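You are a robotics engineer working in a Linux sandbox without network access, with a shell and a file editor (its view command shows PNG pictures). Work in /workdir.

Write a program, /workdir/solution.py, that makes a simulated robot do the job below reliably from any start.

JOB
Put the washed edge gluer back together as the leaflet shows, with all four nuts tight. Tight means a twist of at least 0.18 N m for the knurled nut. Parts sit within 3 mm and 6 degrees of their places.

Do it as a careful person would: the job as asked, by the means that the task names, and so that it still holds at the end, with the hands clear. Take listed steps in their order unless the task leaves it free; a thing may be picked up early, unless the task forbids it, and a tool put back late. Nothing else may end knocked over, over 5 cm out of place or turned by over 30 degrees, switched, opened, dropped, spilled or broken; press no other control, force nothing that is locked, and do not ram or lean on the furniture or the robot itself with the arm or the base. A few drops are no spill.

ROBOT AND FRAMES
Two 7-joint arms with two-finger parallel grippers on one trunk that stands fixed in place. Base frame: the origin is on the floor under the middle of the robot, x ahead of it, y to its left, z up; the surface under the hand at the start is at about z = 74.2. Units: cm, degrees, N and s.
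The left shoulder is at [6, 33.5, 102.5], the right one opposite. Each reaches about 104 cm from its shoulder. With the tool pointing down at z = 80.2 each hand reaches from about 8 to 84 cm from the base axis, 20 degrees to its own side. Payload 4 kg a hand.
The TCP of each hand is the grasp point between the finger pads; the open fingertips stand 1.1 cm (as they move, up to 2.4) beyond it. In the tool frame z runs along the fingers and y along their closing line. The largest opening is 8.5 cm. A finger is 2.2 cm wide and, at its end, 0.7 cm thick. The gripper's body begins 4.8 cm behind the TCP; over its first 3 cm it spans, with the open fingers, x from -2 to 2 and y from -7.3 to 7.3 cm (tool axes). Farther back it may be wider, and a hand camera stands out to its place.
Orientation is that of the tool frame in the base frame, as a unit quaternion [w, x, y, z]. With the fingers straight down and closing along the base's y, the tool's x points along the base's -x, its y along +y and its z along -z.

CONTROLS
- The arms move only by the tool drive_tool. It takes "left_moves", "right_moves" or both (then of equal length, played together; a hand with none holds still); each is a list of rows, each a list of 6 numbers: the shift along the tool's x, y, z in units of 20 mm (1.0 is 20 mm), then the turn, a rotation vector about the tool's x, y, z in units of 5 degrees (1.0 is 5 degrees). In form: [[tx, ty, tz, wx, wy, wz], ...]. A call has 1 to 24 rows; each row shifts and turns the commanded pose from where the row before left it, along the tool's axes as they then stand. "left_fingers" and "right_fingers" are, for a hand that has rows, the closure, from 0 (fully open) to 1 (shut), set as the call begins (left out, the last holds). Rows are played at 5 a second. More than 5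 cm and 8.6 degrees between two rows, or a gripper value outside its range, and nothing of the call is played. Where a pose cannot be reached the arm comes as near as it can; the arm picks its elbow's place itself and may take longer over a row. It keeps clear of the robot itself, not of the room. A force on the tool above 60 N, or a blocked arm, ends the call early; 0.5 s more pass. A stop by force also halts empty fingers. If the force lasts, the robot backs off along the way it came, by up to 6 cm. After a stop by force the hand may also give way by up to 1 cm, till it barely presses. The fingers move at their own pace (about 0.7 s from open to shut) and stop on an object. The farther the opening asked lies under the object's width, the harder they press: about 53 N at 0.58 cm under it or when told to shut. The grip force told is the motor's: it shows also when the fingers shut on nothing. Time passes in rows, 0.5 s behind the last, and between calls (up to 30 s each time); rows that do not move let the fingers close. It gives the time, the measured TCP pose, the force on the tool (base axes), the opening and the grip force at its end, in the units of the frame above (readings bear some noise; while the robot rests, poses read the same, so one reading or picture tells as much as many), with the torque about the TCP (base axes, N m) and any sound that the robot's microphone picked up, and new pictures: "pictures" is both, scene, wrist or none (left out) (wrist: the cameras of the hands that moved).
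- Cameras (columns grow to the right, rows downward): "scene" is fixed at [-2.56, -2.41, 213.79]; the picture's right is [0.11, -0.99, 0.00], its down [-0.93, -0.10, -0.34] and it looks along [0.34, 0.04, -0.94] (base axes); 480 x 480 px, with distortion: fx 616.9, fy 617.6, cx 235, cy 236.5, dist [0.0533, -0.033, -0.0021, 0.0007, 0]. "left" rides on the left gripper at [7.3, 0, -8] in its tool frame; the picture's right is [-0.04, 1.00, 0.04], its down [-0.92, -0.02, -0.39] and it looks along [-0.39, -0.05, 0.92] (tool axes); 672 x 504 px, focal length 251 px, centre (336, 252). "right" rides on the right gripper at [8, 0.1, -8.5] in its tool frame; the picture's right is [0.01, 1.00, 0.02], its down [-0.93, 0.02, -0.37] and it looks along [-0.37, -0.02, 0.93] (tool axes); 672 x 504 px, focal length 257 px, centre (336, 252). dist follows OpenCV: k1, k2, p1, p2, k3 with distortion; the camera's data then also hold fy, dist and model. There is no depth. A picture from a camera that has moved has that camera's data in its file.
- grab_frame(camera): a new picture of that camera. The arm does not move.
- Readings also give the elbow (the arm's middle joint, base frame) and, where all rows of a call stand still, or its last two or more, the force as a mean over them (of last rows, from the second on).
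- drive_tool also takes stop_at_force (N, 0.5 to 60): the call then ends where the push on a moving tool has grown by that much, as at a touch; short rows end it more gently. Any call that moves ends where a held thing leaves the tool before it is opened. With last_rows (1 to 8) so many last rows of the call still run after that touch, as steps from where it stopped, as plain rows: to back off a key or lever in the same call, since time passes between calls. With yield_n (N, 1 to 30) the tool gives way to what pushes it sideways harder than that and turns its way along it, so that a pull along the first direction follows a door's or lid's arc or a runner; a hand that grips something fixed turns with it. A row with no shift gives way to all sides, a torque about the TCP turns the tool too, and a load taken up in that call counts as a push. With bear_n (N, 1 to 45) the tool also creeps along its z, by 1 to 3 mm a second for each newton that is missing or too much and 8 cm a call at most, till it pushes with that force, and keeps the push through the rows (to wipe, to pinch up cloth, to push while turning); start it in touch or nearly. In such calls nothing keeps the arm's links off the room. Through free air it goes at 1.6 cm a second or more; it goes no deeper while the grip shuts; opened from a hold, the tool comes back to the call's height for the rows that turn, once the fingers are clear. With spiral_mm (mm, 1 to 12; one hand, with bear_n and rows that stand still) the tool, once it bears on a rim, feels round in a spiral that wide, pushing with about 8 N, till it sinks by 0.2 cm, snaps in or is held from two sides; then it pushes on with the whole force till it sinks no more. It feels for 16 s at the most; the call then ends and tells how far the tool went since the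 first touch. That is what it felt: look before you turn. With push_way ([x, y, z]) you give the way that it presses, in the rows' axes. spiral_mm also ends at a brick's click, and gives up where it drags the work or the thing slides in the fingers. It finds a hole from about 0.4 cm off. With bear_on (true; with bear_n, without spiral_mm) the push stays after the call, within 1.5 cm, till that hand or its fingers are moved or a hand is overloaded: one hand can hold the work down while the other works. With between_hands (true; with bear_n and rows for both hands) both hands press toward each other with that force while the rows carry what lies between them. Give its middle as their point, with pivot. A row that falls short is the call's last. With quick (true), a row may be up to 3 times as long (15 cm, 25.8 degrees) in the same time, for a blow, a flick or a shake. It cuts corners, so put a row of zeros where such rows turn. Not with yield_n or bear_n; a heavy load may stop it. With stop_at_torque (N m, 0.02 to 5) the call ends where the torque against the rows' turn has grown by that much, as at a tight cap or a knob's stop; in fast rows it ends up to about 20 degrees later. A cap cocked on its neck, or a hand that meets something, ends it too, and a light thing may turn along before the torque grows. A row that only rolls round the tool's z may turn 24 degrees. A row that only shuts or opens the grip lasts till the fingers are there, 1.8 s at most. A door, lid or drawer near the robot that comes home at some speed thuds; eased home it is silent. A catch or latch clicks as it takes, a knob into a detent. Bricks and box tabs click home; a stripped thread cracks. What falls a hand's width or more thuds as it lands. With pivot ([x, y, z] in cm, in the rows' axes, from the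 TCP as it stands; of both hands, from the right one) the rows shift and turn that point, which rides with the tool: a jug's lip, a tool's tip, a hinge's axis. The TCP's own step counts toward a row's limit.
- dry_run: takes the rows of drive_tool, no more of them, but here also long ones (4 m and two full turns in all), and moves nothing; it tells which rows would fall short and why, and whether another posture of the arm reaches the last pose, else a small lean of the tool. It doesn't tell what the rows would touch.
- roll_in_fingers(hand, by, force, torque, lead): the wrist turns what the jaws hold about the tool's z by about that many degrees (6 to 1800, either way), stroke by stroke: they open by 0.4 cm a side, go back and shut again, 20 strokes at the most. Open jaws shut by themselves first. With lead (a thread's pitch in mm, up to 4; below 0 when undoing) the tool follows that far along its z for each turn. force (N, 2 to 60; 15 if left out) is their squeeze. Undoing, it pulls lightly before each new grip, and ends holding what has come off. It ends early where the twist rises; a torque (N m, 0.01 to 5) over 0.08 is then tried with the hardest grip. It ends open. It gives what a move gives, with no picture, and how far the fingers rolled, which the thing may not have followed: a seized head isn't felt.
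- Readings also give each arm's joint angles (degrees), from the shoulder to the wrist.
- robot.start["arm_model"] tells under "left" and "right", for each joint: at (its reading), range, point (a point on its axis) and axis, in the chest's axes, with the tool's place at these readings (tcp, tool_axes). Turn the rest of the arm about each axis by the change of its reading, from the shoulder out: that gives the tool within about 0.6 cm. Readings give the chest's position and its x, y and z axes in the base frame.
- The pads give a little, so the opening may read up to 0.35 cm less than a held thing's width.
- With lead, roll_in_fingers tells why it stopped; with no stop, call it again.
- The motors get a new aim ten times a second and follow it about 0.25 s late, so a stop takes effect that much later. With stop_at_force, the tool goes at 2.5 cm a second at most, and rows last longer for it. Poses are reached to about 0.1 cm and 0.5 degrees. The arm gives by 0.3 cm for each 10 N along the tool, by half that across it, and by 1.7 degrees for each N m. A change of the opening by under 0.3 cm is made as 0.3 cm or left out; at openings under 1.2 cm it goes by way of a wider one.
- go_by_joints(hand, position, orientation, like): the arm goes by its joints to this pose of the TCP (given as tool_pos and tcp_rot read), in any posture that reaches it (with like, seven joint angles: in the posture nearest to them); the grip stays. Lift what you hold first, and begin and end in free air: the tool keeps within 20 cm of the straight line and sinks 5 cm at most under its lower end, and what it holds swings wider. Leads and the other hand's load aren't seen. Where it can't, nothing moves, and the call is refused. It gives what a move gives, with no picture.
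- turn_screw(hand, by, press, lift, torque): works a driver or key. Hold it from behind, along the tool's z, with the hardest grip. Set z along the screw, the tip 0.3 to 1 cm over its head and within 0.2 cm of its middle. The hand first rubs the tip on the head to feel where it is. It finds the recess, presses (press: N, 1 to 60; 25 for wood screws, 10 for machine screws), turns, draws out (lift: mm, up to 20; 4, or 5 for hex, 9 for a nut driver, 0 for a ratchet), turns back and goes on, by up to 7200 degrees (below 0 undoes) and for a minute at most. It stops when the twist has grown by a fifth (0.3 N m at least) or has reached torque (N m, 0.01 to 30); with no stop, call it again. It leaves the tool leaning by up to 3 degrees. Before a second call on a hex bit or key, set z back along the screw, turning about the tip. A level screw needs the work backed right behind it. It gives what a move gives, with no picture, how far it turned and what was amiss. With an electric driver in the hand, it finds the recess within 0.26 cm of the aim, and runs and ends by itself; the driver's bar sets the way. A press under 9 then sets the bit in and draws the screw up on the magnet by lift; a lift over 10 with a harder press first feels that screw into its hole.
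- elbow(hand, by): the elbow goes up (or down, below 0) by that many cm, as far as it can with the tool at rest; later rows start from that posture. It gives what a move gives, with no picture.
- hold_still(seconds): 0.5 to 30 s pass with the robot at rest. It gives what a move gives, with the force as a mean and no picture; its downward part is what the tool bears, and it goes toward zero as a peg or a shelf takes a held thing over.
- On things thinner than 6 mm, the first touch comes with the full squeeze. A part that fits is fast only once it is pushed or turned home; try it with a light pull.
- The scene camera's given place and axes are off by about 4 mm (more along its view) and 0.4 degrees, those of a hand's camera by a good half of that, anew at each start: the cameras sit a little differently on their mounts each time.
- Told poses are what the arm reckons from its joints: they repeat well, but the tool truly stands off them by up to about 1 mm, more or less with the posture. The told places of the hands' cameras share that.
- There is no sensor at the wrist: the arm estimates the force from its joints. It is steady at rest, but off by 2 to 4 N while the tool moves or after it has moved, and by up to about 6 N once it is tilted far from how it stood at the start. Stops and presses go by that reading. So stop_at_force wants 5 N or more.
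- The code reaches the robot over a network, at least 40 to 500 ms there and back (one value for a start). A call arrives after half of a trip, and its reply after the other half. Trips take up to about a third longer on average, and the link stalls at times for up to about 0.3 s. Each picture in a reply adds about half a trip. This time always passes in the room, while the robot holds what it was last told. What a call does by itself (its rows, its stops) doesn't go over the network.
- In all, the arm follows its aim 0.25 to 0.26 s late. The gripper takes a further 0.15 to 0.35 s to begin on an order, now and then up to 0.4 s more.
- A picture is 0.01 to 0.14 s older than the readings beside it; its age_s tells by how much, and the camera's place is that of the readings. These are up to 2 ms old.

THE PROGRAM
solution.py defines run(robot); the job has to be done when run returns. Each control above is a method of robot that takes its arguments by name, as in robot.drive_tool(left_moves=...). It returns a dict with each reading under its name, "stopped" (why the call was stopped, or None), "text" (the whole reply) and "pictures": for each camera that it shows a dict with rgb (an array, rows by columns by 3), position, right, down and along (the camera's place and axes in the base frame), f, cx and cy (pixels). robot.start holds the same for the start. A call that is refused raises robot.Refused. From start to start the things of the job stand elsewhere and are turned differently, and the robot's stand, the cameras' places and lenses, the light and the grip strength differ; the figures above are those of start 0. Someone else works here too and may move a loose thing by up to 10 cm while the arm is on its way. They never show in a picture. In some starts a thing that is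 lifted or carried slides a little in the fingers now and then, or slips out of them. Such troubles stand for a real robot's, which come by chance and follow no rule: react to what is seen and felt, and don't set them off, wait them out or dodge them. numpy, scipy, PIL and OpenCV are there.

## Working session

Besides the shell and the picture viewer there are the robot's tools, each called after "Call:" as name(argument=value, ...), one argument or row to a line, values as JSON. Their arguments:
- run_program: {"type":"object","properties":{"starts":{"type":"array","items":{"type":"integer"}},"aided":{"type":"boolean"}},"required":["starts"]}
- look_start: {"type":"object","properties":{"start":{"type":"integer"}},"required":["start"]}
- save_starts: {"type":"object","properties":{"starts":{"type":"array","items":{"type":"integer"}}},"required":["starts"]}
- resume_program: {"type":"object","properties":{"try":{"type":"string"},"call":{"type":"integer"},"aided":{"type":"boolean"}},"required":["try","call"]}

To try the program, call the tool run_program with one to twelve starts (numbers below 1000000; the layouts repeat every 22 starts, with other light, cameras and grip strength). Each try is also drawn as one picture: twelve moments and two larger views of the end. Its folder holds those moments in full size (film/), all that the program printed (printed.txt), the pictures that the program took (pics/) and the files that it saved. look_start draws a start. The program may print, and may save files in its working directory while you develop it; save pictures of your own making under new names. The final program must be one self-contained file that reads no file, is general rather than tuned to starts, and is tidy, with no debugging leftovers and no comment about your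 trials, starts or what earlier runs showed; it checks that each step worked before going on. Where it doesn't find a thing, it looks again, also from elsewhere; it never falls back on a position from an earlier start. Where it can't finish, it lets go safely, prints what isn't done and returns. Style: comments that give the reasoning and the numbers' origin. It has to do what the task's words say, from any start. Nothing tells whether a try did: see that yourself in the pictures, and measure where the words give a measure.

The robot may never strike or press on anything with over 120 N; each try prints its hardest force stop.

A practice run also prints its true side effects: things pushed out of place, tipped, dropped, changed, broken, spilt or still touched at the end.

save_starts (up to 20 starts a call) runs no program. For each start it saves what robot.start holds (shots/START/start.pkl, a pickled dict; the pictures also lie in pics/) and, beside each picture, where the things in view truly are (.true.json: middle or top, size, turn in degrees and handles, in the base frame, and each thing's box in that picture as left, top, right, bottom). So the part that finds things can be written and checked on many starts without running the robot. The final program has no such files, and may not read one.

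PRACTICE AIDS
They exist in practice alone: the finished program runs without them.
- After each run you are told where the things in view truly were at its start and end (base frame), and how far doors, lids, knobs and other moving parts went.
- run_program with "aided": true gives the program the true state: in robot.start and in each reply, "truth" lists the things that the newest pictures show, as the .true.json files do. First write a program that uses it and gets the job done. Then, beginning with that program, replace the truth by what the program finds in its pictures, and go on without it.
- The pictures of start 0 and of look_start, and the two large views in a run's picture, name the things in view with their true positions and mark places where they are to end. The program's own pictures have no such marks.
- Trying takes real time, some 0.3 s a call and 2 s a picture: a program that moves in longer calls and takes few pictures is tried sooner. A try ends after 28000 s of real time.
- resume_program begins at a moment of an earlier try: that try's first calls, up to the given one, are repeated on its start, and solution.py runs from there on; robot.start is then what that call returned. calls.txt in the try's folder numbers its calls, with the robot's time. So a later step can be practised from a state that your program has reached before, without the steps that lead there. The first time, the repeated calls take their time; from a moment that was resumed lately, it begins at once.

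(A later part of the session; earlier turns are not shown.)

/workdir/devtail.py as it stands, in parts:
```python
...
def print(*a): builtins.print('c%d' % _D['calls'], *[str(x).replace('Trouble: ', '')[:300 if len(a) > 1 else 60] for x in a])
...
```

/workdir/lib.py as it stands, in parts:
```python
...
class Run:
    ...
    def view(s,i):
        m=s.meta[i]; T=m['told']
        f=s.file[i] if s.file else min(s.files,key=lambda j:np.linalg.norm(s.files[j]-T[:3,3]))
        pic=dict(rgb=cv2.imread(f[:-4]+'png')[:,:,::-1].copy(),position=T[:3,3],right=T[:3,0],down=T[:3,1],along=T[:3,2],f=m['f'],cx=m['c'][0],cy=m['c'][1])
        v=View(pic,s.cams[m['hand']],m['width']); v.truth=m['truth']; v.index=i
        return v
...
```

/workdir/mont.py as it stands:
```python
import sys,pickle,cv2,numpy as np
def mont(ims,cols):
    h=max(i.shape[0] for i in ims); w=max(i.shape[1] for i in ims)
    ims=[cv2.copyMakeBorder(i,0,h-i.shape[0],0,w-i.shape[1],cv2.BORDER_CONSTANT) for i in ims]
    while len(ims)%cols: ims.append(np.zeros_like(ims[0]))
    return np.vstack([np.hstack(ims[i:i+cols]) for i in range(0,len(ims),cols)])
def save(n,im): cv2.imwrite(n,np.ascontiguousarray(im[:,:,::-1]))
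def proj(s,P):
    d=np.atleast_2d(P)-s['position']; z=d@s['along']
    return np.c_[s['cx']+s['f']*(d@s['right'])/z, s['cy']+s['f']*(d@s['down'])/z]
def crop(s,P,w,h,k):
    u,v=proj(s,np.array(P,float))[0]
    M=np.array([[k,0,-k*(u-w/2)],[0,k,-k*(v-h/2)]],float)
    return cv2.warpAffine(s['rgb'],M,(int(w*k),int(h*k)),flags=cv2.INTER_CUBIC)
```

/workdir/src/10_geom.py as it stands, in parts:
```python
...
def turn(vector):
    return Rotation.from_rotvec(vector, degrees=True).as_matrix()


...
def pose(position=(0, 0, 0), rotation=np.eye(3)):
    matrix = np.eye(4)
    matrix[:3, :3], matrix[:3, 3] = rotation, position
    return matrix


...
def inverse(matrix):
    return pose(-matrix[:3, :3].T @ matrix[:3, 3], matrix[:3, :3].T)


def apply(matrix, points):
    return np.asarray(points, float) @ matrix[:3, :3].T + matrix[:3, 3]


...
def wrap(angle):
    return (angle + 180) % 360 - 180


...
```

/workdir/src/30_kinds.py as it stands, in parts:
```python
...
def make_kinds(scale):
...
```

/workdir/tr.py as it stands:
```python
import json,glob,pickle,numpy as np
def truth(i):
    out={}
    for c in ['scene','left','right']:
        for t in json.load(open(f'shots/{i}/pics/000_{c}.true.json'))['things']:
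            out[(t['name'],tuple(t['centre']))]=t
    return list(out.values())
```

```bash
cd /workdir && cat > fin.py <<'EOF'
"""fin.py RUNPREFIX : true offsets of the parts from their seats at the end of aided runs"""
from lib import *
for name in sorted(glob.glob('runs/%s*'%sys.argv[1])):
    meta=[]
    with open(name+'/views.pkl','rb') as f:
        while 1:
            try: meta.append(pickle.load(f))
            except EOFError: break
    st=pickle.load(open(name+'/end.pkl','rb'))[1]; kinds={k.name:k for k in make_kinds(st['scale'])}
    tr={(t['name'],tuple(np.round(t['centre'],1))):t for m in meta[-2:] for t in m['truth'] or []}.values()
    fr=[t for t in tr if t['name']=='gluer frame']
    if not fr: print(name,'no frame'); continue
    fr=fr[0]; F=pose((*fr['centre'][:2],fr['foot_top_z'][0]),turn(fr['yaw']*Z)); out=[]
    for t in tr:
        if t['name'] in kinds:
            k=kinds[t['name']]; c=apply(inverse(F),t['centre'])-np.array({'glue roller':(.75,0,0),'glue wiper':(0,-.295,0)}.get(k.name,(0,0,0)))*st['scale']
            d=min(c-k.seats,key=np.linalg.norm); yaw=(t['yaw']-fr['yaw']+90)%180-90 if len(k.symmetries)>1 else wrap(t['yaw']-fr['yaw'])
            tilt=0 if k.rolls else min(t['tilt'],180-t['tilt']) if len(k.same)>2 else t['tilt']
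            if np.linalg.norm(d)>.11 or tilt>1.5 or not k.screws and abs(yaw)>2: out.append('%s %s y%.0f t%.0f'%(k.name,d.round(2),0 if k.screws else yaw,tilt) if np.linalg.norm(d)<5 else '-')
    print(name[5:],len([t for t in tr if t['name'] in kinds]),'; '.join(out))
EOF
python fin.py 015; python fin.py 022
```

```text
015_start12 15 glue pan [-0.1   0.    0.09] y0 t0; glue wiper [-0.09  0.07  0.09] y0 t0; feed table [-0.01  0.06  0.13] y0 t0; delivery table [ 0.03 -0.07  0.13] y0 t0; side guide [-0.07 -0.02  0.13] y0 t0
015_start13 15 glue pan [ 0.02 -0.1   0.08] y0 t0; bearing cap [-0.01 -0.09  0.07] y-1 t0; feed table [-0.11  0.02  0.08] y0 t0
015_start14 15 -; -; -; -; -; -; -; -; -; -; -; -; -
015_start15 15 pressure roller [-0.1   0.1   0.07] y0 t0; bearing block [-0.03  0.09  0.08] y0 t0; bearing cap [0.03 0.01 0.12] y0 t0; bearing block [0.03 0.11 0.08] y0 t0; bearing cap [-0.13  0.09  0.12] y0 t0; glue wiper [-0.1   0.05  0.12] y0 t0; -; delivery table [-0.02  0.04  0.14] y0 t0; -; knurled nut [-0.06  0.08  0.1 ] y0 t0; knurled nut [-0.02  0.07  0.1 ] y0 t0; knurled nut [-0.04  0.02  0.1 ] y0 t0
015_start3 15 glue pan [0.1  0.02 0.05] y0 t0; glue roller [0.1  0.04 0.06] y0 t0; pressure roller [0.08 0.12 0.02] y0 t0; bearing cap [0.06 0.14 0.07] y-1 t0; bearing block [-0.04  0.12  0.04] y0 t0; glue wiper [-0.01  0.08  0.09] y0 t0; feed table [0.1  0.04 0.11] y0 t0; delivery table [-0.07 -0.02  0.11] y0 t0; side guide [ 0.09 -0.01  0.09] y0 t0
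015_start5 15 glue pan [0.   0.   0.16] y0 t0; -; -; -; -; -; -; -; -; -; -; -; -; -
015_start6 15 glue pan [ 0.03 -0.09  0.06] y-1 t0; bearing block [ 0.09 -0.08  0.02] y0 t0; bearing cap [ 0.09 -0.08  0.06] y0 t0; bearing cap [-0.02 -0.1   0.06] y0 t0; feed table [-0.02 -0.06  0.09] y-1 t0; delivery table [0.11 0.01 0.09] y0 t0; knurled nut [ 0.12 -0.04  0.  ] y0 t0
015_start7 15 glue pan [-0.03 -0.1   0.08] y0 t0; bearing block [ 0.04 -0.08  0.09] y0 t0; glue wiper [0.07 0.05 0.07] y0 t0; feed table [0.07 0.04 0.15] y0 t0; delivery table [ 0.13 -0.07  0.15] y0 t0; side guide [ 0.08 -0.03  0.11] y0 t0; knurled nut [-0.02 -0.08  0.1 ] y0 t0; knurled nut [-0.01 -0.05  0.1 ] y0 t0; knurled nut [-0.02 -0.04  0.1 ] y0 t0
015_start8 15 bearing cap [-0.06 -0.07  0.1 ] y0 t0; glue wiper [-0.1  -0.    0.07] y0 t0; feed table [ 0.03 -0.06  0.1 ] y1 t0; delivery table [-0.05 -0.09  0.1 ] y0 t0; side guide [-0.08 -0.02  0.1 ] y0 t0; knurled nut [-0.02 -0.05  0.09] y0 t0; knurled nut [-0.05 -0.06  0.09] y0 t0
015_start9 15 bearing block [-0.06 -0.1   0.04] y0 t0; bearing cap [-0.06 -0.1   0.02] y0 t0; feed table [-0.02 -0.08  0.1 ] y0 t0; delivery table [-0.07 -0.04  0.1 ] y0 t0
022_start14 15 -; -; -; -; -; glue wiper [0.05 0.09 0.08] y0 t0; -; -; -; -; -; -; -
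```

Call:
run_program(
  starts=[16,17,18,19,20,21,5,14,4,11],
  aided=true,
)

```text
start 16: the program ran to its end; ended at 1685 s after 396 calls; force stops 0; side effects: none; picture: runs/023_start16/film.png
truly, at the start (base frame, cm): gluer frame middle [52.3, -3.0, 79.8], turned -97.0 degrees; glue pan middle [38.1, 10.9, 76.1], turned 173.0 degrees; glue roller middle [61.2, 19.1, 77.3], turned -120.0 degrees; pressure roller middle [34.1, 25.0, 76.0], turned 159.0 degrees; bearing block middle [31.9, 1.3, 76.5], turned 39.0 degrees; bearing cap middle [60.1, -36.2, 75.4], turned 141.0 degrees; bearing block middle [57.5, -21.6, 76.5], turned -45.0 degrees; bearing cap middle [42.6, -34.3, 75.4], turned 129.0 degrees; glue wiper middle [32.9, 20.1, 75.5], turned -10.0 degrees; feed table middle [38.3, -48.5, 75.1], turned -13.0 degrees; delivery table middle [44.5, -17.9, 75.1], turned -140.0 degrees; side guide middle [45.7, 15.9, 75.6], turned -67.0 degrees; knurled nut middle [65.4, -5.8, 75.3], turned 84.0 degrees; knurled nut middle [45.7, -28.7, 75.3], turned -75.0 degrees; knurled nut middle [34.1, -16.4, 75.3], turned -61.0 degrees; knurled nut middle [33.6, -27.3, 75.3], turned 156.0 degrees
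truly, at the end (base frame, cm): gluer frame middle [52.3, -3.0, 79.8], turned -97.0 degrees; glue pan middle [52.3, -3.0, 77.5], turned -97.0 degrees; glue roller middle [52.2, -3.7, 79.5], turned -97.0 degrees; pressure roller middle [52.3, -2.9, 83.0], turned -97.0 degrees; bearing block middle [51.6, -8.9, 81.3], turned 83.0 degrees; bearing cap middle [53.0, 2.9, 83.6], turned -97.0 degrees; bearing block middle [53.0, 2.9, 81.3], turned 83.0 degrees; bearing cap middle [51.6, -8.9, 83.6], turned -97.0 degrees; glue wiper middle [55.2, -3.4, 79.8], turned -97.0 degrees; feed table middle [46.5, -2.3, 81.1], turned -97.0 degrees; delivery table middle [58.4, -3.8, 81.1], turned -97.0 degrees; side guide middle [45.4, -0.4, 82.4], turned 83.0 degrees; knurled nut middle [54.0, -9.2, 84.9], turned -142.0 degrees; knurled nut middle [49.1, -8.6, 84.9], turned -166.0 degrees; knurled nut middle [50.6, 3.2, 84.9], turned 38.0 degrees; knurled nut middle [55.4, 2.6, 84.9], turned 90.0 degrees
c396 The gluer is put together and its four nuts are tight.

start 17: the program ran to its end; ended at 1771 s after 427 calls; force stops 0; side effects: none; picture: runs/023_start17/film.png
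truly, at the start (base frame, cm): gluer frame middle [50.4, -1.5, 80.0], turned -86.0 degrees; glue pan middle [37.0, 13.7, 76.2], turned 60.0 degrees; glue roller middle [49.7, 32.7, 77.0], turned -101.0 degrees; pressure roller middle [68.4, 26.6, 76.1], turned -33.0 degrees; bearing block middle [53.7, -14.2, 76.5], turned -120.0 degrees; bearing cap middle [61.9, -23.3, 75.4], turned 38.0 degrees; bearing block middle [46.9, -35.4, 76.5], turned 114.0 degrees; bearing cap middle [61.5, -33.6, 75.4], turned 5.0 degrees; glue wiper middle [35.5, -3.4, 75.5], turned -102.0 degrees; feed table middle [43.6, -19.2, 75.1], turned 84.0 degrees; delivery table middle [31.8, -40.3, 75.1], turned -104.0 degrees; side guide middle [35.0, -15.3, 75.6], turned -3.0 degrees; knurled nut middle [43.5, 12.0, 75.3], turned -25.0 degrees; knurled nut middle [72.3, -33.7, 75.3], turned 80.0 degrees; knurled nut middle [37.2, 31.4, 75.3], turned -137.0 degrees; knurled nut middle [55.1, -21.8, 75.3], turned -65.0 degrees
truly, at the end (base frame, cm): gluer frame middle [50.4, -1.5, 80.0], turned -86.0 degrees; glue pan middle [50.4, -1.5, 77.6], turned -86.0 degrees; glue roller middle [50.5, -2.3, 79.7], turned -86.0 degrees; pressure roller middle [50.4, -1.5, 83.3], turned -86.0 degrees; bearing block middle [50.9, -7.6, 81.5], turned -86.0 degrees; bearing cap middle [50.0, 4.6, 84.0], turned 94.0 degrees; bearing block middle [50.1, 4.6, 81.5], turned -86.0 degrees; bearing cap middle [50.9, -7.6, 84.0], turned 94.0 degrees; glue wiper middle [53.4, -1.3, 80.0], turned -86.0 degrees; feed table middle [44.5, -2.0, 81.4], turned -86.0 degrees; delivery table middle [56.8, -1.1, 81.4], turned -86.0 degrees; side guide middle [43.0, -0.2, 82.6], turned 94.0 degrees; knurled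 nut middle [48.4, -7.9, 85.2], turned 176.0 degrees; knurled nut middle [53.4, -7.5, 85.2], turned 117.0 degrees; knurled nut middle [47.5, 4.4, 85.2], turned -72.0 degrees; knurled nut middle [52.5, 4.8, 85.2], turned -8.0 degrees
c366 the fingers missed the feed table
c427 The gluer is put together and its four nuts are tight.

start 18: the program ran to its end; ended at 2317 s after 535 calls; force stops 0; side effects: none; picture: runs/023_start18/film.png
truly, at the start (base frame, cm): gluer frame middle [63.9, 1.4, 78.7], turned -72.0 degrees; glue pan middle [44.4, 0.0, 74.9], turned -84.0 degrees; glue roller middle [44.1, 16.7, 75.7], turned 177.0 degrees; pressure roller middle [51.8, 36.8, 74.8], turned -55.0 degrees; bearing block middle [42.8, -15.1, 75.2], turned -75.0 degrees; bearing cap middle [48.3, 25.0, 74.1], turned 80.0 degrees; bearing block middle [67.5, -28.4, 75.2], turned -80.0 degrees; bearing cap middle [62.6, -34.7, 74.1], turned -99.0 degrees; glue wiper middle [75.9, -25.3, 74.2], turned 112.0 degrees; feed table middle [47.3, -38.9, 73.8], turned 151.0 degrees; delivery table middle [48.4, -24.7, 73.8], turned -86.0 degrees; side guide middle [61.0, -39.1, 74.3], turned 94.0 degrees; knurled nut middle [71.0, -17.8, 74.0], turned 38.0 degrees; knurled nut middle [42.1, 33.7, 74.0], turned 144.0 degrees; knurled nut middle [60.3, -24.2, 74.0], turned 79.0 degrees; knurled nut middle [65.4, -18.4, 74.0], turned 97.0 degrees
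truly, at the end (base frame, cm): gluer frame middle [63.9, 1.4, 78.7], turned -72.0 degrees; glue pan middle [63.9, 1.5, 76.2], turned -71.0 degrees; glue roller middle [64.2, 0.8, 78.3], turned -72.0 degrees; pressure roller middle [63.9, 1.5, 81.8], turned 108.0 degrees; bearing block middle [62.0, 7.2, 80.1], turned 108.0 degrees; bearing cap middle [62.0, 7.2, 82.5], turned -71.0 degrees; bearing block middle [65.8, -4.4, 80.1], turned 108.0 degrees; bearing cap middle [65.8, -4.2, 82.5], turned 108.0 degrees; glue wiper middle [66.7, 2.4, 78.6], turned -71.0 degrees; feed table middle [58.3, -0.4, 80.0], turned -72.0 degrees; delivery table middle [69.9, 3.4, 80.0], turned -71.0 degrees; side guide middle [56.5, 0.9, 81.2], turned -71.0 degrees; knurled nut middle [64.4, 8.0, 83.8], turned 124.0 degrees; knurled nut middle [59.6, 6.4, 83.8], turned 47.0 degrees; knurled nut middle [63.4, -5.1, 83.8], turned -25.0 degrees; knurled nut middle [68.2, -3.5, 83.8], turned -112.0 degrees
truly, parts that move: small blank side panel turns from 180 (shut) to 0 (open) degrees: -0 at the start, -0 to -0 on the way, -0 at the end
c116 the bearing block did not come up
c147 the fingers missed the bearing block
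c535 The gluer is put together and its four nuts are tight.

start 19: the program ran to its end; ended at 2050 s after 465 calls; force stops 0; side effects: none; picture: runs/023_start19/film.png
truly, at the start (base frame, cm): gluer frame middle [58.7, 11.9, 78.2], turned -109.0 degrees; glue pan middle [37.0, 26.6, 74.4], turned -97.0 degrees; glue roller middle [62.7, 34.8, 76.2], turned -87.0 degrees; pressure roller middle [48.0, 31.6, 74.4], turned 87.0 degrees; bearing block middle [53.6, -3.3, 74.8], turned 104.0 degrees; bearing cap middle [35.8, 45.9, 73.7], turned 63.0 degrees; bearing block middle [60.4, -31.0, 74.8], turned -94.0 degrees; bearing cap middle [40.1, 5.8, 73.7], turned -170.0 degrees; glue wiper middle [59.9, -11.5, 73.8], turned -141.0 degrees; feed table middle [43.8, -15.8, 73.4], turned 109.0 degrees; delivery table middle [40.1, 18.0, 73.4], turned -67.0 degrees; side guide middle [50.8, -10.4, 73.9], turned -3.0 degrees; knurled nut middle [52.7, -18.2, 73.6], turned 35.0 degrees; knurled nut middle [71.6, -7.0, 73.6], turned -138.0 degrees; knurled nut middle [44.4, -24.9, 73.6], turned -10.0 degrees; knurled nut middle [43.0, 29.9, 73.6], turned 147.0 degrees
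truly, at the end (base frame, cm): gluer frame middle [58.7, 11.9, 78.2], turned -109.0 degrees; glue pan middle [58.7, 11.9, 75.8], turned -109.0 degrees; glue roller middle [58.4, 11.2, 77.8], turned -109.0 degrees; pressure roller middle [58.7, 12.0, 81.3], turned 71.0 degrees; bearing block middle [60.7, 17.6, 79.6], turned -109.0 degrees; bearing cap middle [56.7, 6.3, 82.0], turned -109.0 degrees; bearing block middle [56.7, 6.2, 79.6], turned 71.0 degrees; bearing cap middle [60.7, 17.6, 82.0], turned 71.0 degrees; glue wiper middle [61.5, 11.0, 78.2], turned -109.0 degrees; feed table middle [53.1, 13.8, 79.5], turned -109.0 degrees; delivery table middle [64.5, 9.8, 79.5], turned -109.0 degrees; side guide middle [52.5, 16.0, 80.7], turned 71.0 degrees; knurled nut middle [59.0, 5.4, 83.3], turned -175.0 degrees; knurled nut middle [62.9, 16.8, 83.3], turned -28.0 degrees; knurled nut middle [54.4, 7.0, 83.3], turned -35.0 degrees; knurled nut middle [58.3, 18.4, 83.3], turned 47.0 degrees
c285 the fingers missed the knurled nut
c465 The gluer is put together and its four nuts are tight.

start 20: the program ran to its end; ended at 1685 s after 399 calls; force stops 0; side effects: none; picture: runs/023_start20/film.png
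truly, at the start (base frame, cm): gluer frame middle [50.0, 5.7, 78.7], turned -90.0 degrees; glue pan middle [37.2, 23.6, 75.1], turned 109.0 degrees; glue roller middle [45.8, 41.9, 75.8], turned 168.0 degrees; pressure roller middle [49.8, 24.5, 75.0], turned -50.0 degrees; bearing block middle [64.7, -8.0, 75.4], turned -72.0 degrees; bearing cap middle [38.7, -19.1, 74.3], turned 56.0 degrees; bearing block middle [61.5, -30.0, 75.4], turned 71.0 degrees; bearing cap middle [69.7, -26.4, 74.3], turned -138.0 degrees; glue wiper middle [69.8, 0.2, 74.4], turned 73.0 degrees; feed table middle [38.2, -9.1, 74.0], turned -106.0 degrees; delivery table middle [49.2, -9.2, 74.0], turned -176.0 degrees; side guide middle [47.6, -21.7, 74.5], turned -82.0 degrees; knurled nut middle [59.3, -15.2, 74.2], turned 102.0 degrees; knurled nut middle [32.2, 34.1, 74.2], turned -2.0 degrees; knurled nut middle [53.6, -29.9, 74.2], turned -63.0 degrees; knurled nut middle [33.4, -0.6, 74.2], turned 43.0 degrees
truly, at the end (base frame, cm): gluer frame middle [50.0, 5.7, 78.7], turned -90.0 degrees; glue pan middle [50.0, 5.8, 76.4], turned 90.0 degrees; glue roller middle [50.0, 5.0, 78.4], turned -90.0 degrees; pressure roller middle [50.0, 5.7, 81.8], turned 90.0 degrees; bearing block middle [50.1, 11.6, 80.1], turned 90.0 degrees; bearing cap middle [50.0, -0.1, 82.5], turned -90.0 degrees; bearing block middle [50.0, -0.2, 80.1], turned 90.0 degrees; bearing cap middle [50.0, 11.6, 82.5], turned 90.0 degrees; glue wiper middle [52.9, 5.7, 78.7], turned -90.0 degrees; feed table middle [44.2, 5.7, 80.0], turned -90.0 degrees; delivery table middle [56.1, 5.7, 80.0], turned -90.0 degrees; side guide middle [43.0, 7.5, 81.2], turned 90.0 degrees; knurled nut middle [47.6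, -0.2, 83.7], turned -67.0 degrees; knurled nut middle [52.4, 11.6, 83.7], turned 21.0 degrees; knurled nut middle [52.5, -0.2, 83.7], turned 132.0 degrees; knurled nut middle [47.6, 11.6, 83.7], turned -106.0 degrees
c399 The gluer is put together and its four nuts are tight.

start 21: the program ran to its end; ended at 1644 s after 404 calls; force stops 0; side effects: none; picture: runs/023_start21/film.png
truly, at the start (base frame, cm): gluer frame middle [55.6, 5.4, 78.2], turned -70.0 degrees; glue pan middle [34.0, 32.2, 74.4], turned -49.0 degrees; glue roller middle [47.0, 34.1, 75.2], turned 167.0 degrees; pressure roller middle [62.5, 25.5, 76.2], turned -71.0 degrees; bearing block middle [34.9, -23.1, 74.8], turned -45.0 degrees; bearing cap middle [50.6, -29.7, 73.7], turned -79.0 degrees; bearing block middle [72.3, -30.6, 74.8], turned -136.0 degrees; bearing cap middle [41.5, -6.4, 73.7], turned 164.0 degrees; glue wiper middle [44.1, 24.6, 73.8], turned -67.0 degrees; feed table middle [39.8, -32.8, 73.4], turned 103.0 degrees; delivery table middle [46.7, -15.9, 73.4], turned -140.0 degrees; side guide middle [57.7, -35.8, 73.9], turned -24.0 degrees; knurled nut middle [66.1, -16.7, 73.6], turned -106.0 degrees; knurled nut middle [42.1, 13.0, 73.6], turned -24.0 degrees; knurled nut middle [67.0, -22.3, 73.6], turned 67.0 degrees; knurled nut middle [33.8, 13.4, 73.6], turned 156.0 degrees
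truly, at the end (base frame, cm): gluer frame middle [55.5, 5.4, 78.2], turned -70.0 degrees; glue pan middle [55.6, 5.5, 75.8], turned -70.0 degrees; glue roller middle [55.8, 4.8, 77.8], turned -70.0 degrees; pressure roller middle [55.5, 5.4, 81.3], turned 110.0 degrees; bearing block middle [57.6, -0.2, 79.6], turned -70.0 degrees; bearing cap middle [57.6, -0.2, 82.0], turned -69.0 degrees; bearing block middle [53.5, 11.1, 79.6], turned 111.0 degrees; bearing cap middle [53.5, 11.1, 82.0], turned -70.0 degrees; glue wiper middle [58.3, 6.4, 78.2], turned -70.0 degrees; feed table middle [50.1, 3.4, 79.5], turned -70.0 degrees; delivery table middle [61.4, 7.6, 79.5], turned -70.0 degrees; side guide middle [48.2, 4.7, 80.7], turned 110.0 degrees; knurled nut middle [55.8, 11.9, 83.3], turned -127.0 degrees; knurled nut middle [51.1, 10.2, 83.3], turned -67.0 degrees; knurled nut middle [60.0, 0.7, 83.3], turned -146.0 degrees; knurled nut middle [55.3, -1.0, 83.3], turned 145.0 degrees
truly, parts that move: small blank side panel turns from 180 (shut) to 0 (open) degrees: -0 at the start, -0 to -0 on the way, -0 at the end
c404 The gluer is put together and its four nuts are tight.

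start 5: the program ran to its end; ended at 1518 s after 555 calls; force stops 0; side effects: none; picture: runs/023_start5/film.png
truly, at the start (base frame, cm): gluer frame middle [56.9, 3.4, 79.3], turned -83.0 degrees; glue pan middle [38.4, -5.9, 75.7], turned 83.0 degrees; glue roller middle [40.3, 43.5, 76.4], turned -170.0 degrees; pressure roller middle [69.0, 32.0, 75.6], turned 87.0 degrees; bearing block middle [70.7, -11.8, 76.0], turned 6.0 degrees; bearing cap middle [69.1, -28.3, 74.9], turned 44.0 degrees; bearing block middle [70.1, -18.4, 76.0], turned 96.0 degrees; bearing cap middle [61.4, 37.1, 74.9], turned -108.0 degrees; glue wiper middle [38.5, 20.1, 75.0], turned 176.0 degrees; feed table middle [64.2, -37.2, 74.6], turned -146.0 degrees; delivery table middle [59.6, -11.2, 74.6], turned 98.0 degrees; side guide middle [48.6, -28.7, 75.1], turned 70.0 degrees; knurled nut middle [36.2, 13.1, 74.8], turned 120.0 degrees; knurled nut middle [53.7, 15.4, 74.8], turned 121.0 degrees; knurled nut middle [36.5, 5.5, 74.8], turned -27.0 degrees; knurled nut middle [42.5, -18.9, 74.8], turned -100.0 degrees
truly, at the end (base frame, cm): 
c223 stopped (left hand): the held thing left the tool; the comma
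c253 the fingers missed the knurled nut
c283 the fingers missed the knurled nut
c313 the fingers missed the knurled nut
c343 the fingers missed the knurled nut
c373 the fingers missed the knurled nut
c403 the fingers missed the knurled nut
c433 the fingers missed the knurled nut
c463 the fingers missed the knurled nut
c493 the fingers missed the knurled nut
c523 the fingers missed the knurled nut
c553 the fingers missed the knurled nut
c555 Not done: still to be fitted are knurled nut, knurled nut, k

start 14: the program ran to its end; ended at 1798 s after 387 calls; force stops 0; side effects: none; picture: runs/023_start14/film.png
truly, at the start (base frame, cm): gluer frame middle [61.2, -4.9, 78.2], turned -85.0 degrees; glue pan middle [57.0, 19.5, 74.6], turned 103.0 degrees; glue roller middle [65.5, 22.4, 76.3], turned -102.0 degrees; pressure roller middle [48.5, 33.6, 74.5], turned -33.0 degrees; bearing block middle [55.2, -32.6, 74.9], turned 134.0 degrees; bearing cap middle [44.9, -32.5, 73.9], turned 162.0 degrees; bearing block middle [62.0, -46.5, 74.9], turned 44.0 degrees; bearing cap middle [38.7, -1.0, 73.9], turned 162.0 degrees; glue wiper middle [58.2, 8.8, 73.9], turned 161.0 degrees; feed table middle [40.9, -16.4, 73.6], turned 133.0 degrees; delivery table middle [37.3, -34.0, 73.6], turned -93.0 degrees; side guide middle [50.8, -16.3, 74.0], turned 87.0 degrees; knurled nut middle [65.4, -21.4, 73.8], turned 168.0 degrees; knurled nut middle [70.8, -15.4, 73.8], turned -21.0 degrees; knurled nut middle [47.1, -8.0, 73.8], turned -15.0 degrees; knurled nut middle [37.9, -26.6, 73.8], turned -69.0 degrees
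truly, at the end (base frame, cm): gluer frame middle [61.2, -4.9, 78.2], turned -85.0 degrees; glue pan middle [61.3, -4.9, 75.9], turned 95.0 degrees; glue roller middle [61.3, -5.5, 77.9], turned -85.0 degrees; pressure roller middle [61.2, -4.9, 81.3], turned 95.0 degrees; bearing cap middle [61.7, -10.7, 82.0], turned -85.0 degrees; bearing block middle [60.7, 1.0, 79.6], turned -85.0 degrees; bearing cap middle [60.7, 1.0, 82.0], turned -85.0 degrees; glue wiper middle [64.1, -4.6, 78.2], turned -85.0 degrees; feed table middle [55.6, -5.4, 79.5], turned -84.0 degrees; delivery table middle [67.3, -4.3, 79.5], turned -85.0 degrees; knurled nut middle [58.3, 0.7, 83.2], turned 113.0 degrees; small blank side panel middle [57.2, 45.4, 77.1], turned to -0.0 degrees (shut 180.0, open 0.0); glue applicator middle [66.3, 36.4, 80.5], turned -95.0 degrees; small blank middle [58.6, 55.3, 77.1], turned -95.0 degrees; carton pile middle [57.7, 55.4, 75.5], turned -95.0 degrees
truly, parts that move: small blank side panel turns from 180 (shut) to 0 (open) degrees: -0 at the start, -0 to -0 on the way, -0 at the end
c387 The gluer is put together and its four nuts are tight.

start 4: the program ran to its end; ended at 1838 s after 421 calls; force stops 0; side effects: none; picture: runs/023_start4/film.png
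truly, at the start (base frame, cm): gluer frame middle [51.7, -1.9, 79.2], turned -86.0 degrees; glue pan middle [35.9, 13.8, 75.4], turned -152.0 degrees; glue roller middle [49.6, 20.2, 77.1], turned -95.0 degrees; pressure roller middle [64.7, 23.0, 75.3], turned 57.0 degrees; bearing block middle [69.5, -10.7, 75.7], turned 44.0 degrees; bearing cap middle [50.8, -19.8, 74.6], turned 33.0 degrees; bearing block middle [79.0, -32.3, 75.7], turned -1.0 degrees; bearing cap middle [70.7, -42.3, 74.6], turned 53.0 degrees; glue wiper middle [39.8, 26.0, 74.7], turned 92.0 degrees; feed table middle [34.4, -1.4, 74.3], turned -11.0 degrees; delivery table middle [37.8, -21.1, 74.3], turned 159.0 degrees; side guide middle [43.6, -26.5, 74.8], turned -170.0 degrees; knurled nut middle [58.1, -22.8, 74.5], turned 129.0 degrees; knurled nut middle [47.3, -38.6, 74.5], turned 75.0 degrees; knurled nut middle [43.4, 36.2, 74.5], turned 95.0 degrees; knurled nut middle [52.5, -33.1, 74.5], turned 100.0 degrees
truly, at the end (base frame, cm): gluer frame middle [51.7, -1.9, 79.2], turned -86.0 degrees; glue pan middle [51.7, -1.9, 76.8], turned 94.0 degrees; glue roller middle [51.7, -2.6, 78.8], turned -86.0 degrees; pressure roller middle [51.6, -1.9, 82.4], turned -86.0 degrees; bearing block middle [52.1, -8.0, 80.7], turned 94.0 degrees; bearing cap middle [51.2, 4.3, 83.1], turned -86.0 degrees; bearing block middle [51.2, 4.2, 80.7], turned -86.0 degrees; bearing cap middle [52.1, -8.0, 83.1], turned 94.0 degrees; glue wiper middle [54.6, -1.6, 79.2], turned -86.0 degrees; feed table middle [45.7, -2.2, 80.5], turned -86.0 degrees; delivery table middle [58.1, -1.4, 80.5], turned -86.0 degrees; side guide middle [44.3, -0.5, 81.8], turned 94.0 degrees; knurled nut middle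 [54.6, -7.8, 84.4], turned 139.0 degrees; knurled nut middle [49.6, -8.2, 84.4], turned -171.0 degrees; knurled nut middle [53.8, 4.4, 84.4], turned -129.0 degrees; knurled nut middle [48.7, 4.0, 84.4], turned 43.0 degrees
c339 the fingers missed the delivery table
c421 The gluer is put together and its four nuts are tight.

start 11: the program ran to its end; ended at 1764 s after 406 calls; force stops 0; side effects: none; picture: runs/023_start11/film.png
truly, at the start (base frame, cm): gluer frame middle [44.0, 5.2, 79.2], turned 153.0 degrees; glue pan middle [31.5, 14.0, 75.4], turned -126.0 degrees; glue roller middle [32.0, 32.9, 76.2], turned 150.0 degrees; pressure roller middle [64.7, 26.7, 75.3], turned -15.0 degrees; bearing block middle [60.8, 8.7, 75.7], turned 41.0 degrees; bearing cap middle [30.8, -23.9, 74.6], turned -166.0 degrees; bearing block middle [50.0, -25.3, 75.7], turned 21.0 degrees; bearing cap middle [39.8, -28.1, 74.6], turned -96.0 degrees; glue wiper middle [24.7, 15.2, 74.7], turned -108.0 degrees; feed table middle [44.4, -18.9, 74.3], turned -17.0 degrees; delivery table middle [47.7, -41.6, 74.3], turned -5.0 degrees; side guide middle [55.5, -30.5, 74.8], turned -64.0 degrees; knurled nut middle [60.6, -5.7, 74.5], turned -158.0 degrees; knurled nut middle [30.6, -11.2, 74.5], turned 2.0 degrees; knurled nut middle [28.6, -2.2, 74.5], turned 103.0 degrees; knurled nut middle [52.3, -16.7, 74.5], turned 69.0 degrees
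truly, at the end (base frame, cm): gluer frame middle [44.0, 5.2, 79.2], turned 153.0 degrees; glue pan middle [44.0, 5.2, 76.7], turned 153.0 degrees; glue roller middle [43.4, 5.5, 78.9], turned 153.0 degrees; pressure roller middle [44.1, 5.2, 82.5], turned -27.0 degrees; bearing block middle [49.6, 2.4, 80.7], turned 153.0 degrees; bearing cap middle [38.4, 8.1, 83.2], turned -27.0 degrees; bearing block middle [38.4, 8.1, 80.7], turned 153.0 degrees; bearing cap middle [49.6, 2.5, 83.2], turned -27.0 degrees; glue wiper middle [42.7, 2.5, 79.2], turned 153.0 degrees; feed table middle [46.7, 10.7, 80.6], turned 153.0 degrees; delivery table middle [41.1, -0.6, 80.6], turned 153.0 degrees; side guide middle [49.1, 11.0, 81.9], turned -26.0 degrees; knurled nut middle [50.7, 4.7, 84.5], turned -167.0 degrees; knurled nut middle [39.6, 10.3, 84.5], turned 107.0 degrees; knurled nut middle [48.4, 0.1, 84.5], turned 0.0 degrees; knurled nut middle [37.3, 5.7, 84.5], turned 2.0 degrees
c406 The gluer is put together and its four nuts are tight.
```

```bash
cd /workdir; sed -n '/^c223 /,/^c284 /p' runs/023_start5/log.txt | cut -c1-180; for s in 17 18 19 4; do echo $s; grep -B5 -A3 "TROUBLE the fingers missed" runs/023_start$s/log.txt | grep -v "checkpoint\|way_round" | cut -c1-170; done
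```

```text
c223 581s    ! go_by_joints stopped (left hand): the held thing left the tool; the commanded pose is now the measured one heard: thud
c223 581s TROUBLE stopped (left hand): the held thing left the tool; the commanded pose is now the measured one
c224 583s --- checkpoint, real 570 s
c230 590s found knurled nut 0.95 <[46.57 15.21 74.86] yaw 91.4 tilt 0.0> vs truth [-7.13 -0.19 0.06]
c242 633s  way_round [301 310 213 212 210 215 312 311]
c242 633s inspect knurled nut 0.92 <[46.54 15.24 74.79] yaw -178.6 tilt 179.4> vs truth [-7.16 -0.16 -0.01] #51
c242 633s plan knurled nut 96.48 left <[0.00 -1.29 -2.24] yaw -90.0 tilt 36.0> [DETOUR <[40.00 13.00 75.52] yaw 100.2 tilt 90.0>]
c247 650s take knurled nut left moved [0.11 0.00] like 0.95 vs truth [-7.24 -0.22 0.06] #52
c249 655s  down [-0.00 -0.04 -0.04]
c250 657s  width 0.00 2.43 46.70
c251 657s  held kept [-0.00 0.01 -0.01] 0.01 [0.06 0.01 0.04] like 0.00 w -2.43 vs truth [-0.85 -1.02 0.07] yaw -79 tilt 180 #53
c253 663s TROUBLE the fingers missed the knurled nut
c254 665s --- checkpoint, real 628 s
c260 674s found knurled nut 0.94 <[47.27 16.20 74.86] yaw 60.0 tilt 0.0> vs truth [-0.03 0.00 0.06] yaw -79 tilt 180
c272 716s  way_round [317 323 204 198 203 206 317 319]
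c272 716s inspect knurled nut 0.93 <[47.27 16.26 74.78] yaw -120.0 tilt 179.8> vs truth [-0.03 0.06 -0.02] yaw -79 tilt 180 #54
c272 716s plan knurled nut 102.65 left <[0.00 -1.29 -2.24] yaw -90.0 tilt 36.0> [DETOUR <[43.00 -11.00 75.52] yaw -45.1 tilt 90.0>]
c277 733s take knurled nut left moved [0.12 0.00] like 0.96 vs truth [-0.08 -0.06 0.06] yaw -79 tilt 180 #55
c279 738s  down [-0.02 -0.00 0.07]
c280 741s  width 0.00 2.43 51.10
c281 741s  held SLID [-0.44 0.01 -0.02] 0.22 [0.30 0.25 0.35] like 0.00 w -2.43 vs truth [0.01 0.28 0.33] yaw -79 tilt 180 #56
c283 746s TROUBLE the fingers missed the knurled nut
c284 748s --- checkpoint, real 681 s
17
c360 1585s take feed table right moved [0.07 0.01] like 0.96 vs truth [-0.00 -0.05 0.07] yaw 84 tilt 0 #81
c362 1590s  down [0.03 0.03 0.04]
c363 1593s  width 0.00 5.45 49.40
c364 1593s  held kept [0.00 0.00 0.00] 0.00 [0.00 -0.05 -0.08] like 0.00 w -5.45 vs truth [-0.00 -0.05 0.07] yaw 84 tilt 0 #82
c366 1599s TROUBLE the fingers missed the feed table
c373 1616s found feed table 0.95 <[43.39 -29.20 75.17] yaw 97.6 tilt 0.0> vs truth [-0.01 -0.00 0.07] yaw 98 tilt 0
18
c136 383s plan bearing block 95.66 right <[-1.47 0.00 -0.42] yaw 0.0 tilt 54.0> [DETOUR <[49.00 -8.00 75.27] yaw 143.6 tilt 180.0>]
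c141 397s take bearing block right moved [0.29 0.14] like 0.80 vs truth [0.08 -0.30 0.08] yaw -145 tilt 90 #22
c143 402s  down [0.00 -0.05 0.01]
c144 404s  width 6.73 6.71 66.20
c145 404s  held SLID [-0.29 0.02 0.42] 0.35 [0.64 0.59 0.78] like 0.93 w 0.02 vs truth [-0.04 0.16 -0.10] yaw -145 tilt 90 #23
c147 409s TROUBLE the fingers missed the bearing block
c154 419s found bearing block 0.95 <[42.19 -14.92 74.28] yaw -147.6 tilt 90.0> vs truth [-0.01 -0.02 0.08] yaw -145 tilt 90
19
c274 1128s plan knurled nut 1.01 left <[-0.00 -0.00 2.05] yaw 180.0 tilt 180.0> 
c279 1147s take knurled nut left moved [0.03 0.00] like 0.94 vs truth [0.02 0.08 0.03] #61
c281 1152s  down [0.07 -0.11 0.05]
c282 1155s  width 0.00 2.47 26.60
c283 1155s  held kept [0.00 -0.00 -0.00] 0.00 [0.00 -0.05 -0.15] like 0.00 w -2.47 vs truth [0.02 0.08 0.03] #62
c285 1160s TROUBLE the fingers missed the knurled nut
c292 1173s found knurled nut 0.96 <[39.20 24.87 73.63] yaw -120.0 tilt 0.0> vs truth [0.10 0.07 0.03]
4
c333 1610s take delivery table right moved [0.11 0.15] like 0.94 vs truth [0.08 0.00 0.04] yaw 159 tilt 0 #73
c335 1616s  down [0.04 -0.05 0.00]
c336 1619s  width 0.00 5.41 40.60
c337 1619s  held kept [-0.00 0.00 -0.00] 0.00 [0.00 -0.05 -0.00] like 0.00 w -5.41 vs truth [0.08 0.00 0.04] yaw 159 tilt 0 #74
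c339 1625s TROUBLE the fingers missed the delivery table
c346 1639s found delivery table 0.96 <[33.70 -26.38 74.34] yaw 159.6 tilt 0.0> vs truth [0.00 0.12 0.04] yaw 160 tilt 0
```

```bash
cd /workdir && cat > a10.py <<'EOF'
from lib import *
r=Run('023_start5'); ims=[]
for i in (277,281,311):
    v=r.view(i); ims.append(cv2.resize(v.rgb[190:460,156:516],(600,450),interpolation=cv2.INTER_CUBIC)[:,:,::-1])
ims+=[cv2.imread('runs/023_start18/o%03d.jpg'%n) for n in (21,22,23)]
cv2.imwrite('v/c.png',mont(ims,3))
EOF
python a10.py; sed -n '/^c116 /,/^c230 /p' runs/023_start18/log.txt | grep "found\|inspect\|plan\|take\|tumbled" | cut -c1-180; grep "held\|width" runs/023_start5/log.txt | tail -12 | cut -c1-150
```

```text
c124 340s found bearing block 0.95 <[42.26 -14.91 74.28] yaw -150.3 tilt 90.0> vs truth [0.06 -0.01 0.08] yaw -145 tilt 90
c136 383s inspect bearing block 0.94 <[42.29 -14.91 74.19] yaw 165.6 tilt 90.0> vs truth [0.09 -0.01 -0.01] yaw -145 tilt 90 #21
c136 383s plan bearing block 95.66 right <[-1.47 0.00 -0.42] yaw 0.0 tilt 54.0> [DETOUR <[49.00 -8.00 75.27] yaw 143.6 tilt 180.0>]
c141 397s take bearing block right moved [0.29 0.14] like 0.80 vs truth [0.08 -0.30 0.08] yaw -145 tilt 90 #22
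c154 419s found bearing block 0.95 <[42.19 -14.92 74.28] yaw -147.6 tilt 90.0> vs truth [-0.01 -0.02 0.08] yaw -145 tilt 90
c166 460s inspect bearing block 0.96 <[42.20 -14.93 74.18] yaw 93.2 tilt 89.7> vs truth [0.10 0.07 -0.02] yaw 105 tilt 90 #24
c166 460s plan bearing block 93.47 right <[-1.47 0.00 -0.42] yaw 0.0 tilt 54.0> [DETOUR <[43.00 -8.00 75.27] yaw 129.9 tilt 180.0>]
c171 474s take bearing block right moved [0.23 0.11] like 0.89 vs truth [0.14 -0.16 0.08] yaw 105 tilt 90 #25
c189 527s found bearing block 0.95 <[42.92 -7.98 75.27] yaw 129.8 tilt 0.0> vs truth [0.02 0.02 0.07]
c201 569s inspect bearing block 0.96 <[42.93 -7.99 75.17] yaw 129.9 tilt 179.8> vs truth [0.03 0.01 -0.03] #27
c201 569s plan bearing block 6.18 left <[0.00 0.00 1.29] yaw 0.0 tilt 180.0> 
c207 589s take bearing block left moved [0.15 0.06] like 0.97 vs truth [0.03 -0.14 0.07] #28
c224 640s plan bearing block 6.30 right <[0.00 0.00 1.29] yaw 0.0 tilt 180.0> 
c229 653s take bearing block right moved [0.05 0.92] like 0.97 vs truth [0.13 -0.03 0.07] #34
c246 712s plan pressure roller 3.32 left <[0.00 0.00 1.58] yaw 0.0 tilt 180.0> 
c251 732s take pressure roller left moved [0.04 0.76] like 0.90 vs truth [0.10 -0.06 -0.08] #40
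c267 770s plan bearing cap 4.63 left <[0.00 0.00 1.26] yaw 0.0 tilt 180.0> 
c271 783s take bearing cap left moved [0.04 0.19] like 0.97 vs truth [0.11 -0.05 0.08] #46
c288 836s plan bearing cap 6.94 right <[0.00 0.00 1.26] yaw 0.0 tilt 180.0> 
c293 848s take bearing cap right moved [0.03 0.04] like 0.97 vs truth [0.04 -0.03 0.08] #52
c310 890s plan knurled nut 18.40 left <[0.00 0.00 2.04] yaw 0.0 tilt 180.0> 
c315 904s take knurled nut left moved [0.04 0.00] like 0.90 vs truth [0.13 -0.06 0.08] #58
c342 1182s plan knurled nut 0.01 right <[-0.00 -0.00 2.04] yaw 180.0 tilt 180.0> 
c347 1193s take knurled nut right moved [0.05 0.00] like 0.89 vs truth [0.10 0.00 0.08] #64
c374 1469s plan knurled nut 7.64 right <[0.00 0.00 2.04] yaw 0.0 tilt 180.0> 
c378 1482s take knurled nut right moved [0.09 0.00] like 0.88 vs truth [0.11 0.02 0.08] #70
c405 1764s plan knurled nut 5.19 right <[0.00 0.00 2.03] yaw 90.0 tilt 180.0> [DETOUR <[49.00 -5.00 74.08] yaw -75.8 tilt 0.0>]
c409 1781s take knurled nut right moved [0.14 0.00] like 0.88 vs truth [0.09 0.00 0.08] #76
c427 1824s found knurled nut 0.92 <[49.10 -5.12 74.08] yaw 66.0 tilt 0.0> vs truth [-0.00 -0.02 0.08]
c439 1865s inspect knurled nut 0.94 <[49.12 -5.13 74.09] yaw 66.0 tilt 0.6> vs truth [0.12 -0.03 0.09] #78
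c439 1865s plan knurled nut 2.86 left <[0.00 0.00 2.04] yaw 0.0 tilt 180.0> 
c445 1888s take knurled nut left moved [0.17 0.00] like 0.87 vs truth [0.09 -0.20 0.08] #79
c472 2166s plan delivery table 63.20 right <[-0.00 0.06 1.99] yaw 90.0 tilt 168.0> 
c477 2176s take delivery table right moved [0.08 0.08] like 0.97 vs truth [0.07 -0.03 0.09] yaw -86 tilt 0 #85
c494 2213s plan feed table 2.79 right <[-0.00 -0.77 1.81] yaw 90.0 tilt 180.0> 
c498 2222s take feed table right moved [0.09 0.03] like 0.97 vs truth [0.09 -0.05 0.09] yaw 151 tilt 0 #91
c514 2258s plan side guide 6.15 right <[0.00 0.00 1.60] yaw 0.0 tilt 180.0> 
c518 2269s take side guide right moved [0.07 0.07] like 0.98 vs truth [0.11 0.01 0.07] #97
c400 1076s  width 2.35 2.43 63.90
c401 1076s  held kept [-0.01 -0.01 -0.27] 0.08 [0.06 0.01 -0.06] like 0.16 w -0.08 vs truth [0.00 -0.03 0.34] yaw -53 tilt 180 #68
c430 1163s  width 2.40 2.43 63.50
c431 1163s  held kept [-0.00 -0.01 -0.09] 0.03 [0.05 0.00 -0.08] like 0.13 w -0.03 vs truth [0.00 -0.04 0.15] yaw -54 tilt 180 #71
c460 1248s  width 2.35 2.43 63.90
c461 1248s  held kept [-0.01 -0.01 -0.19] 0.06 [0.06 0.01 -0.08] like 0.14 w -0.08 vs truth [0.01 0.03 0.26] yaw -53 tilt 180 #74
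c490 1335s  width 2.44 2.43 64.20
c491 1335s  held kept [0.00 0.00 0.01] 0.00 [0.05 0.00 -0.11] like 0.13 w 0.01 vs truth [-0.01 -0.07 0.06] yaw -53 tilt 180 #77
c520 1422s  width 2.44 2.43 63.40
c521 1422s  held kept [0.00 0.00 0.01] 0.00 [0.05 0.00 -0.10] like 0.13 w 0.01 vs truth [0.08 -0.02 0.05] yaw -54 tilt 180 #80
c550 1509s  width 2.44 2.43 64.40
c551 1509s  held kept [-0.00 -0.00 -0.02] 0.01 [0.05 0.00 -0.10] like 0.14 w 0.01 vs truth [0.08 -0.02 0.09] yaw -54 tilt 180 #83
```

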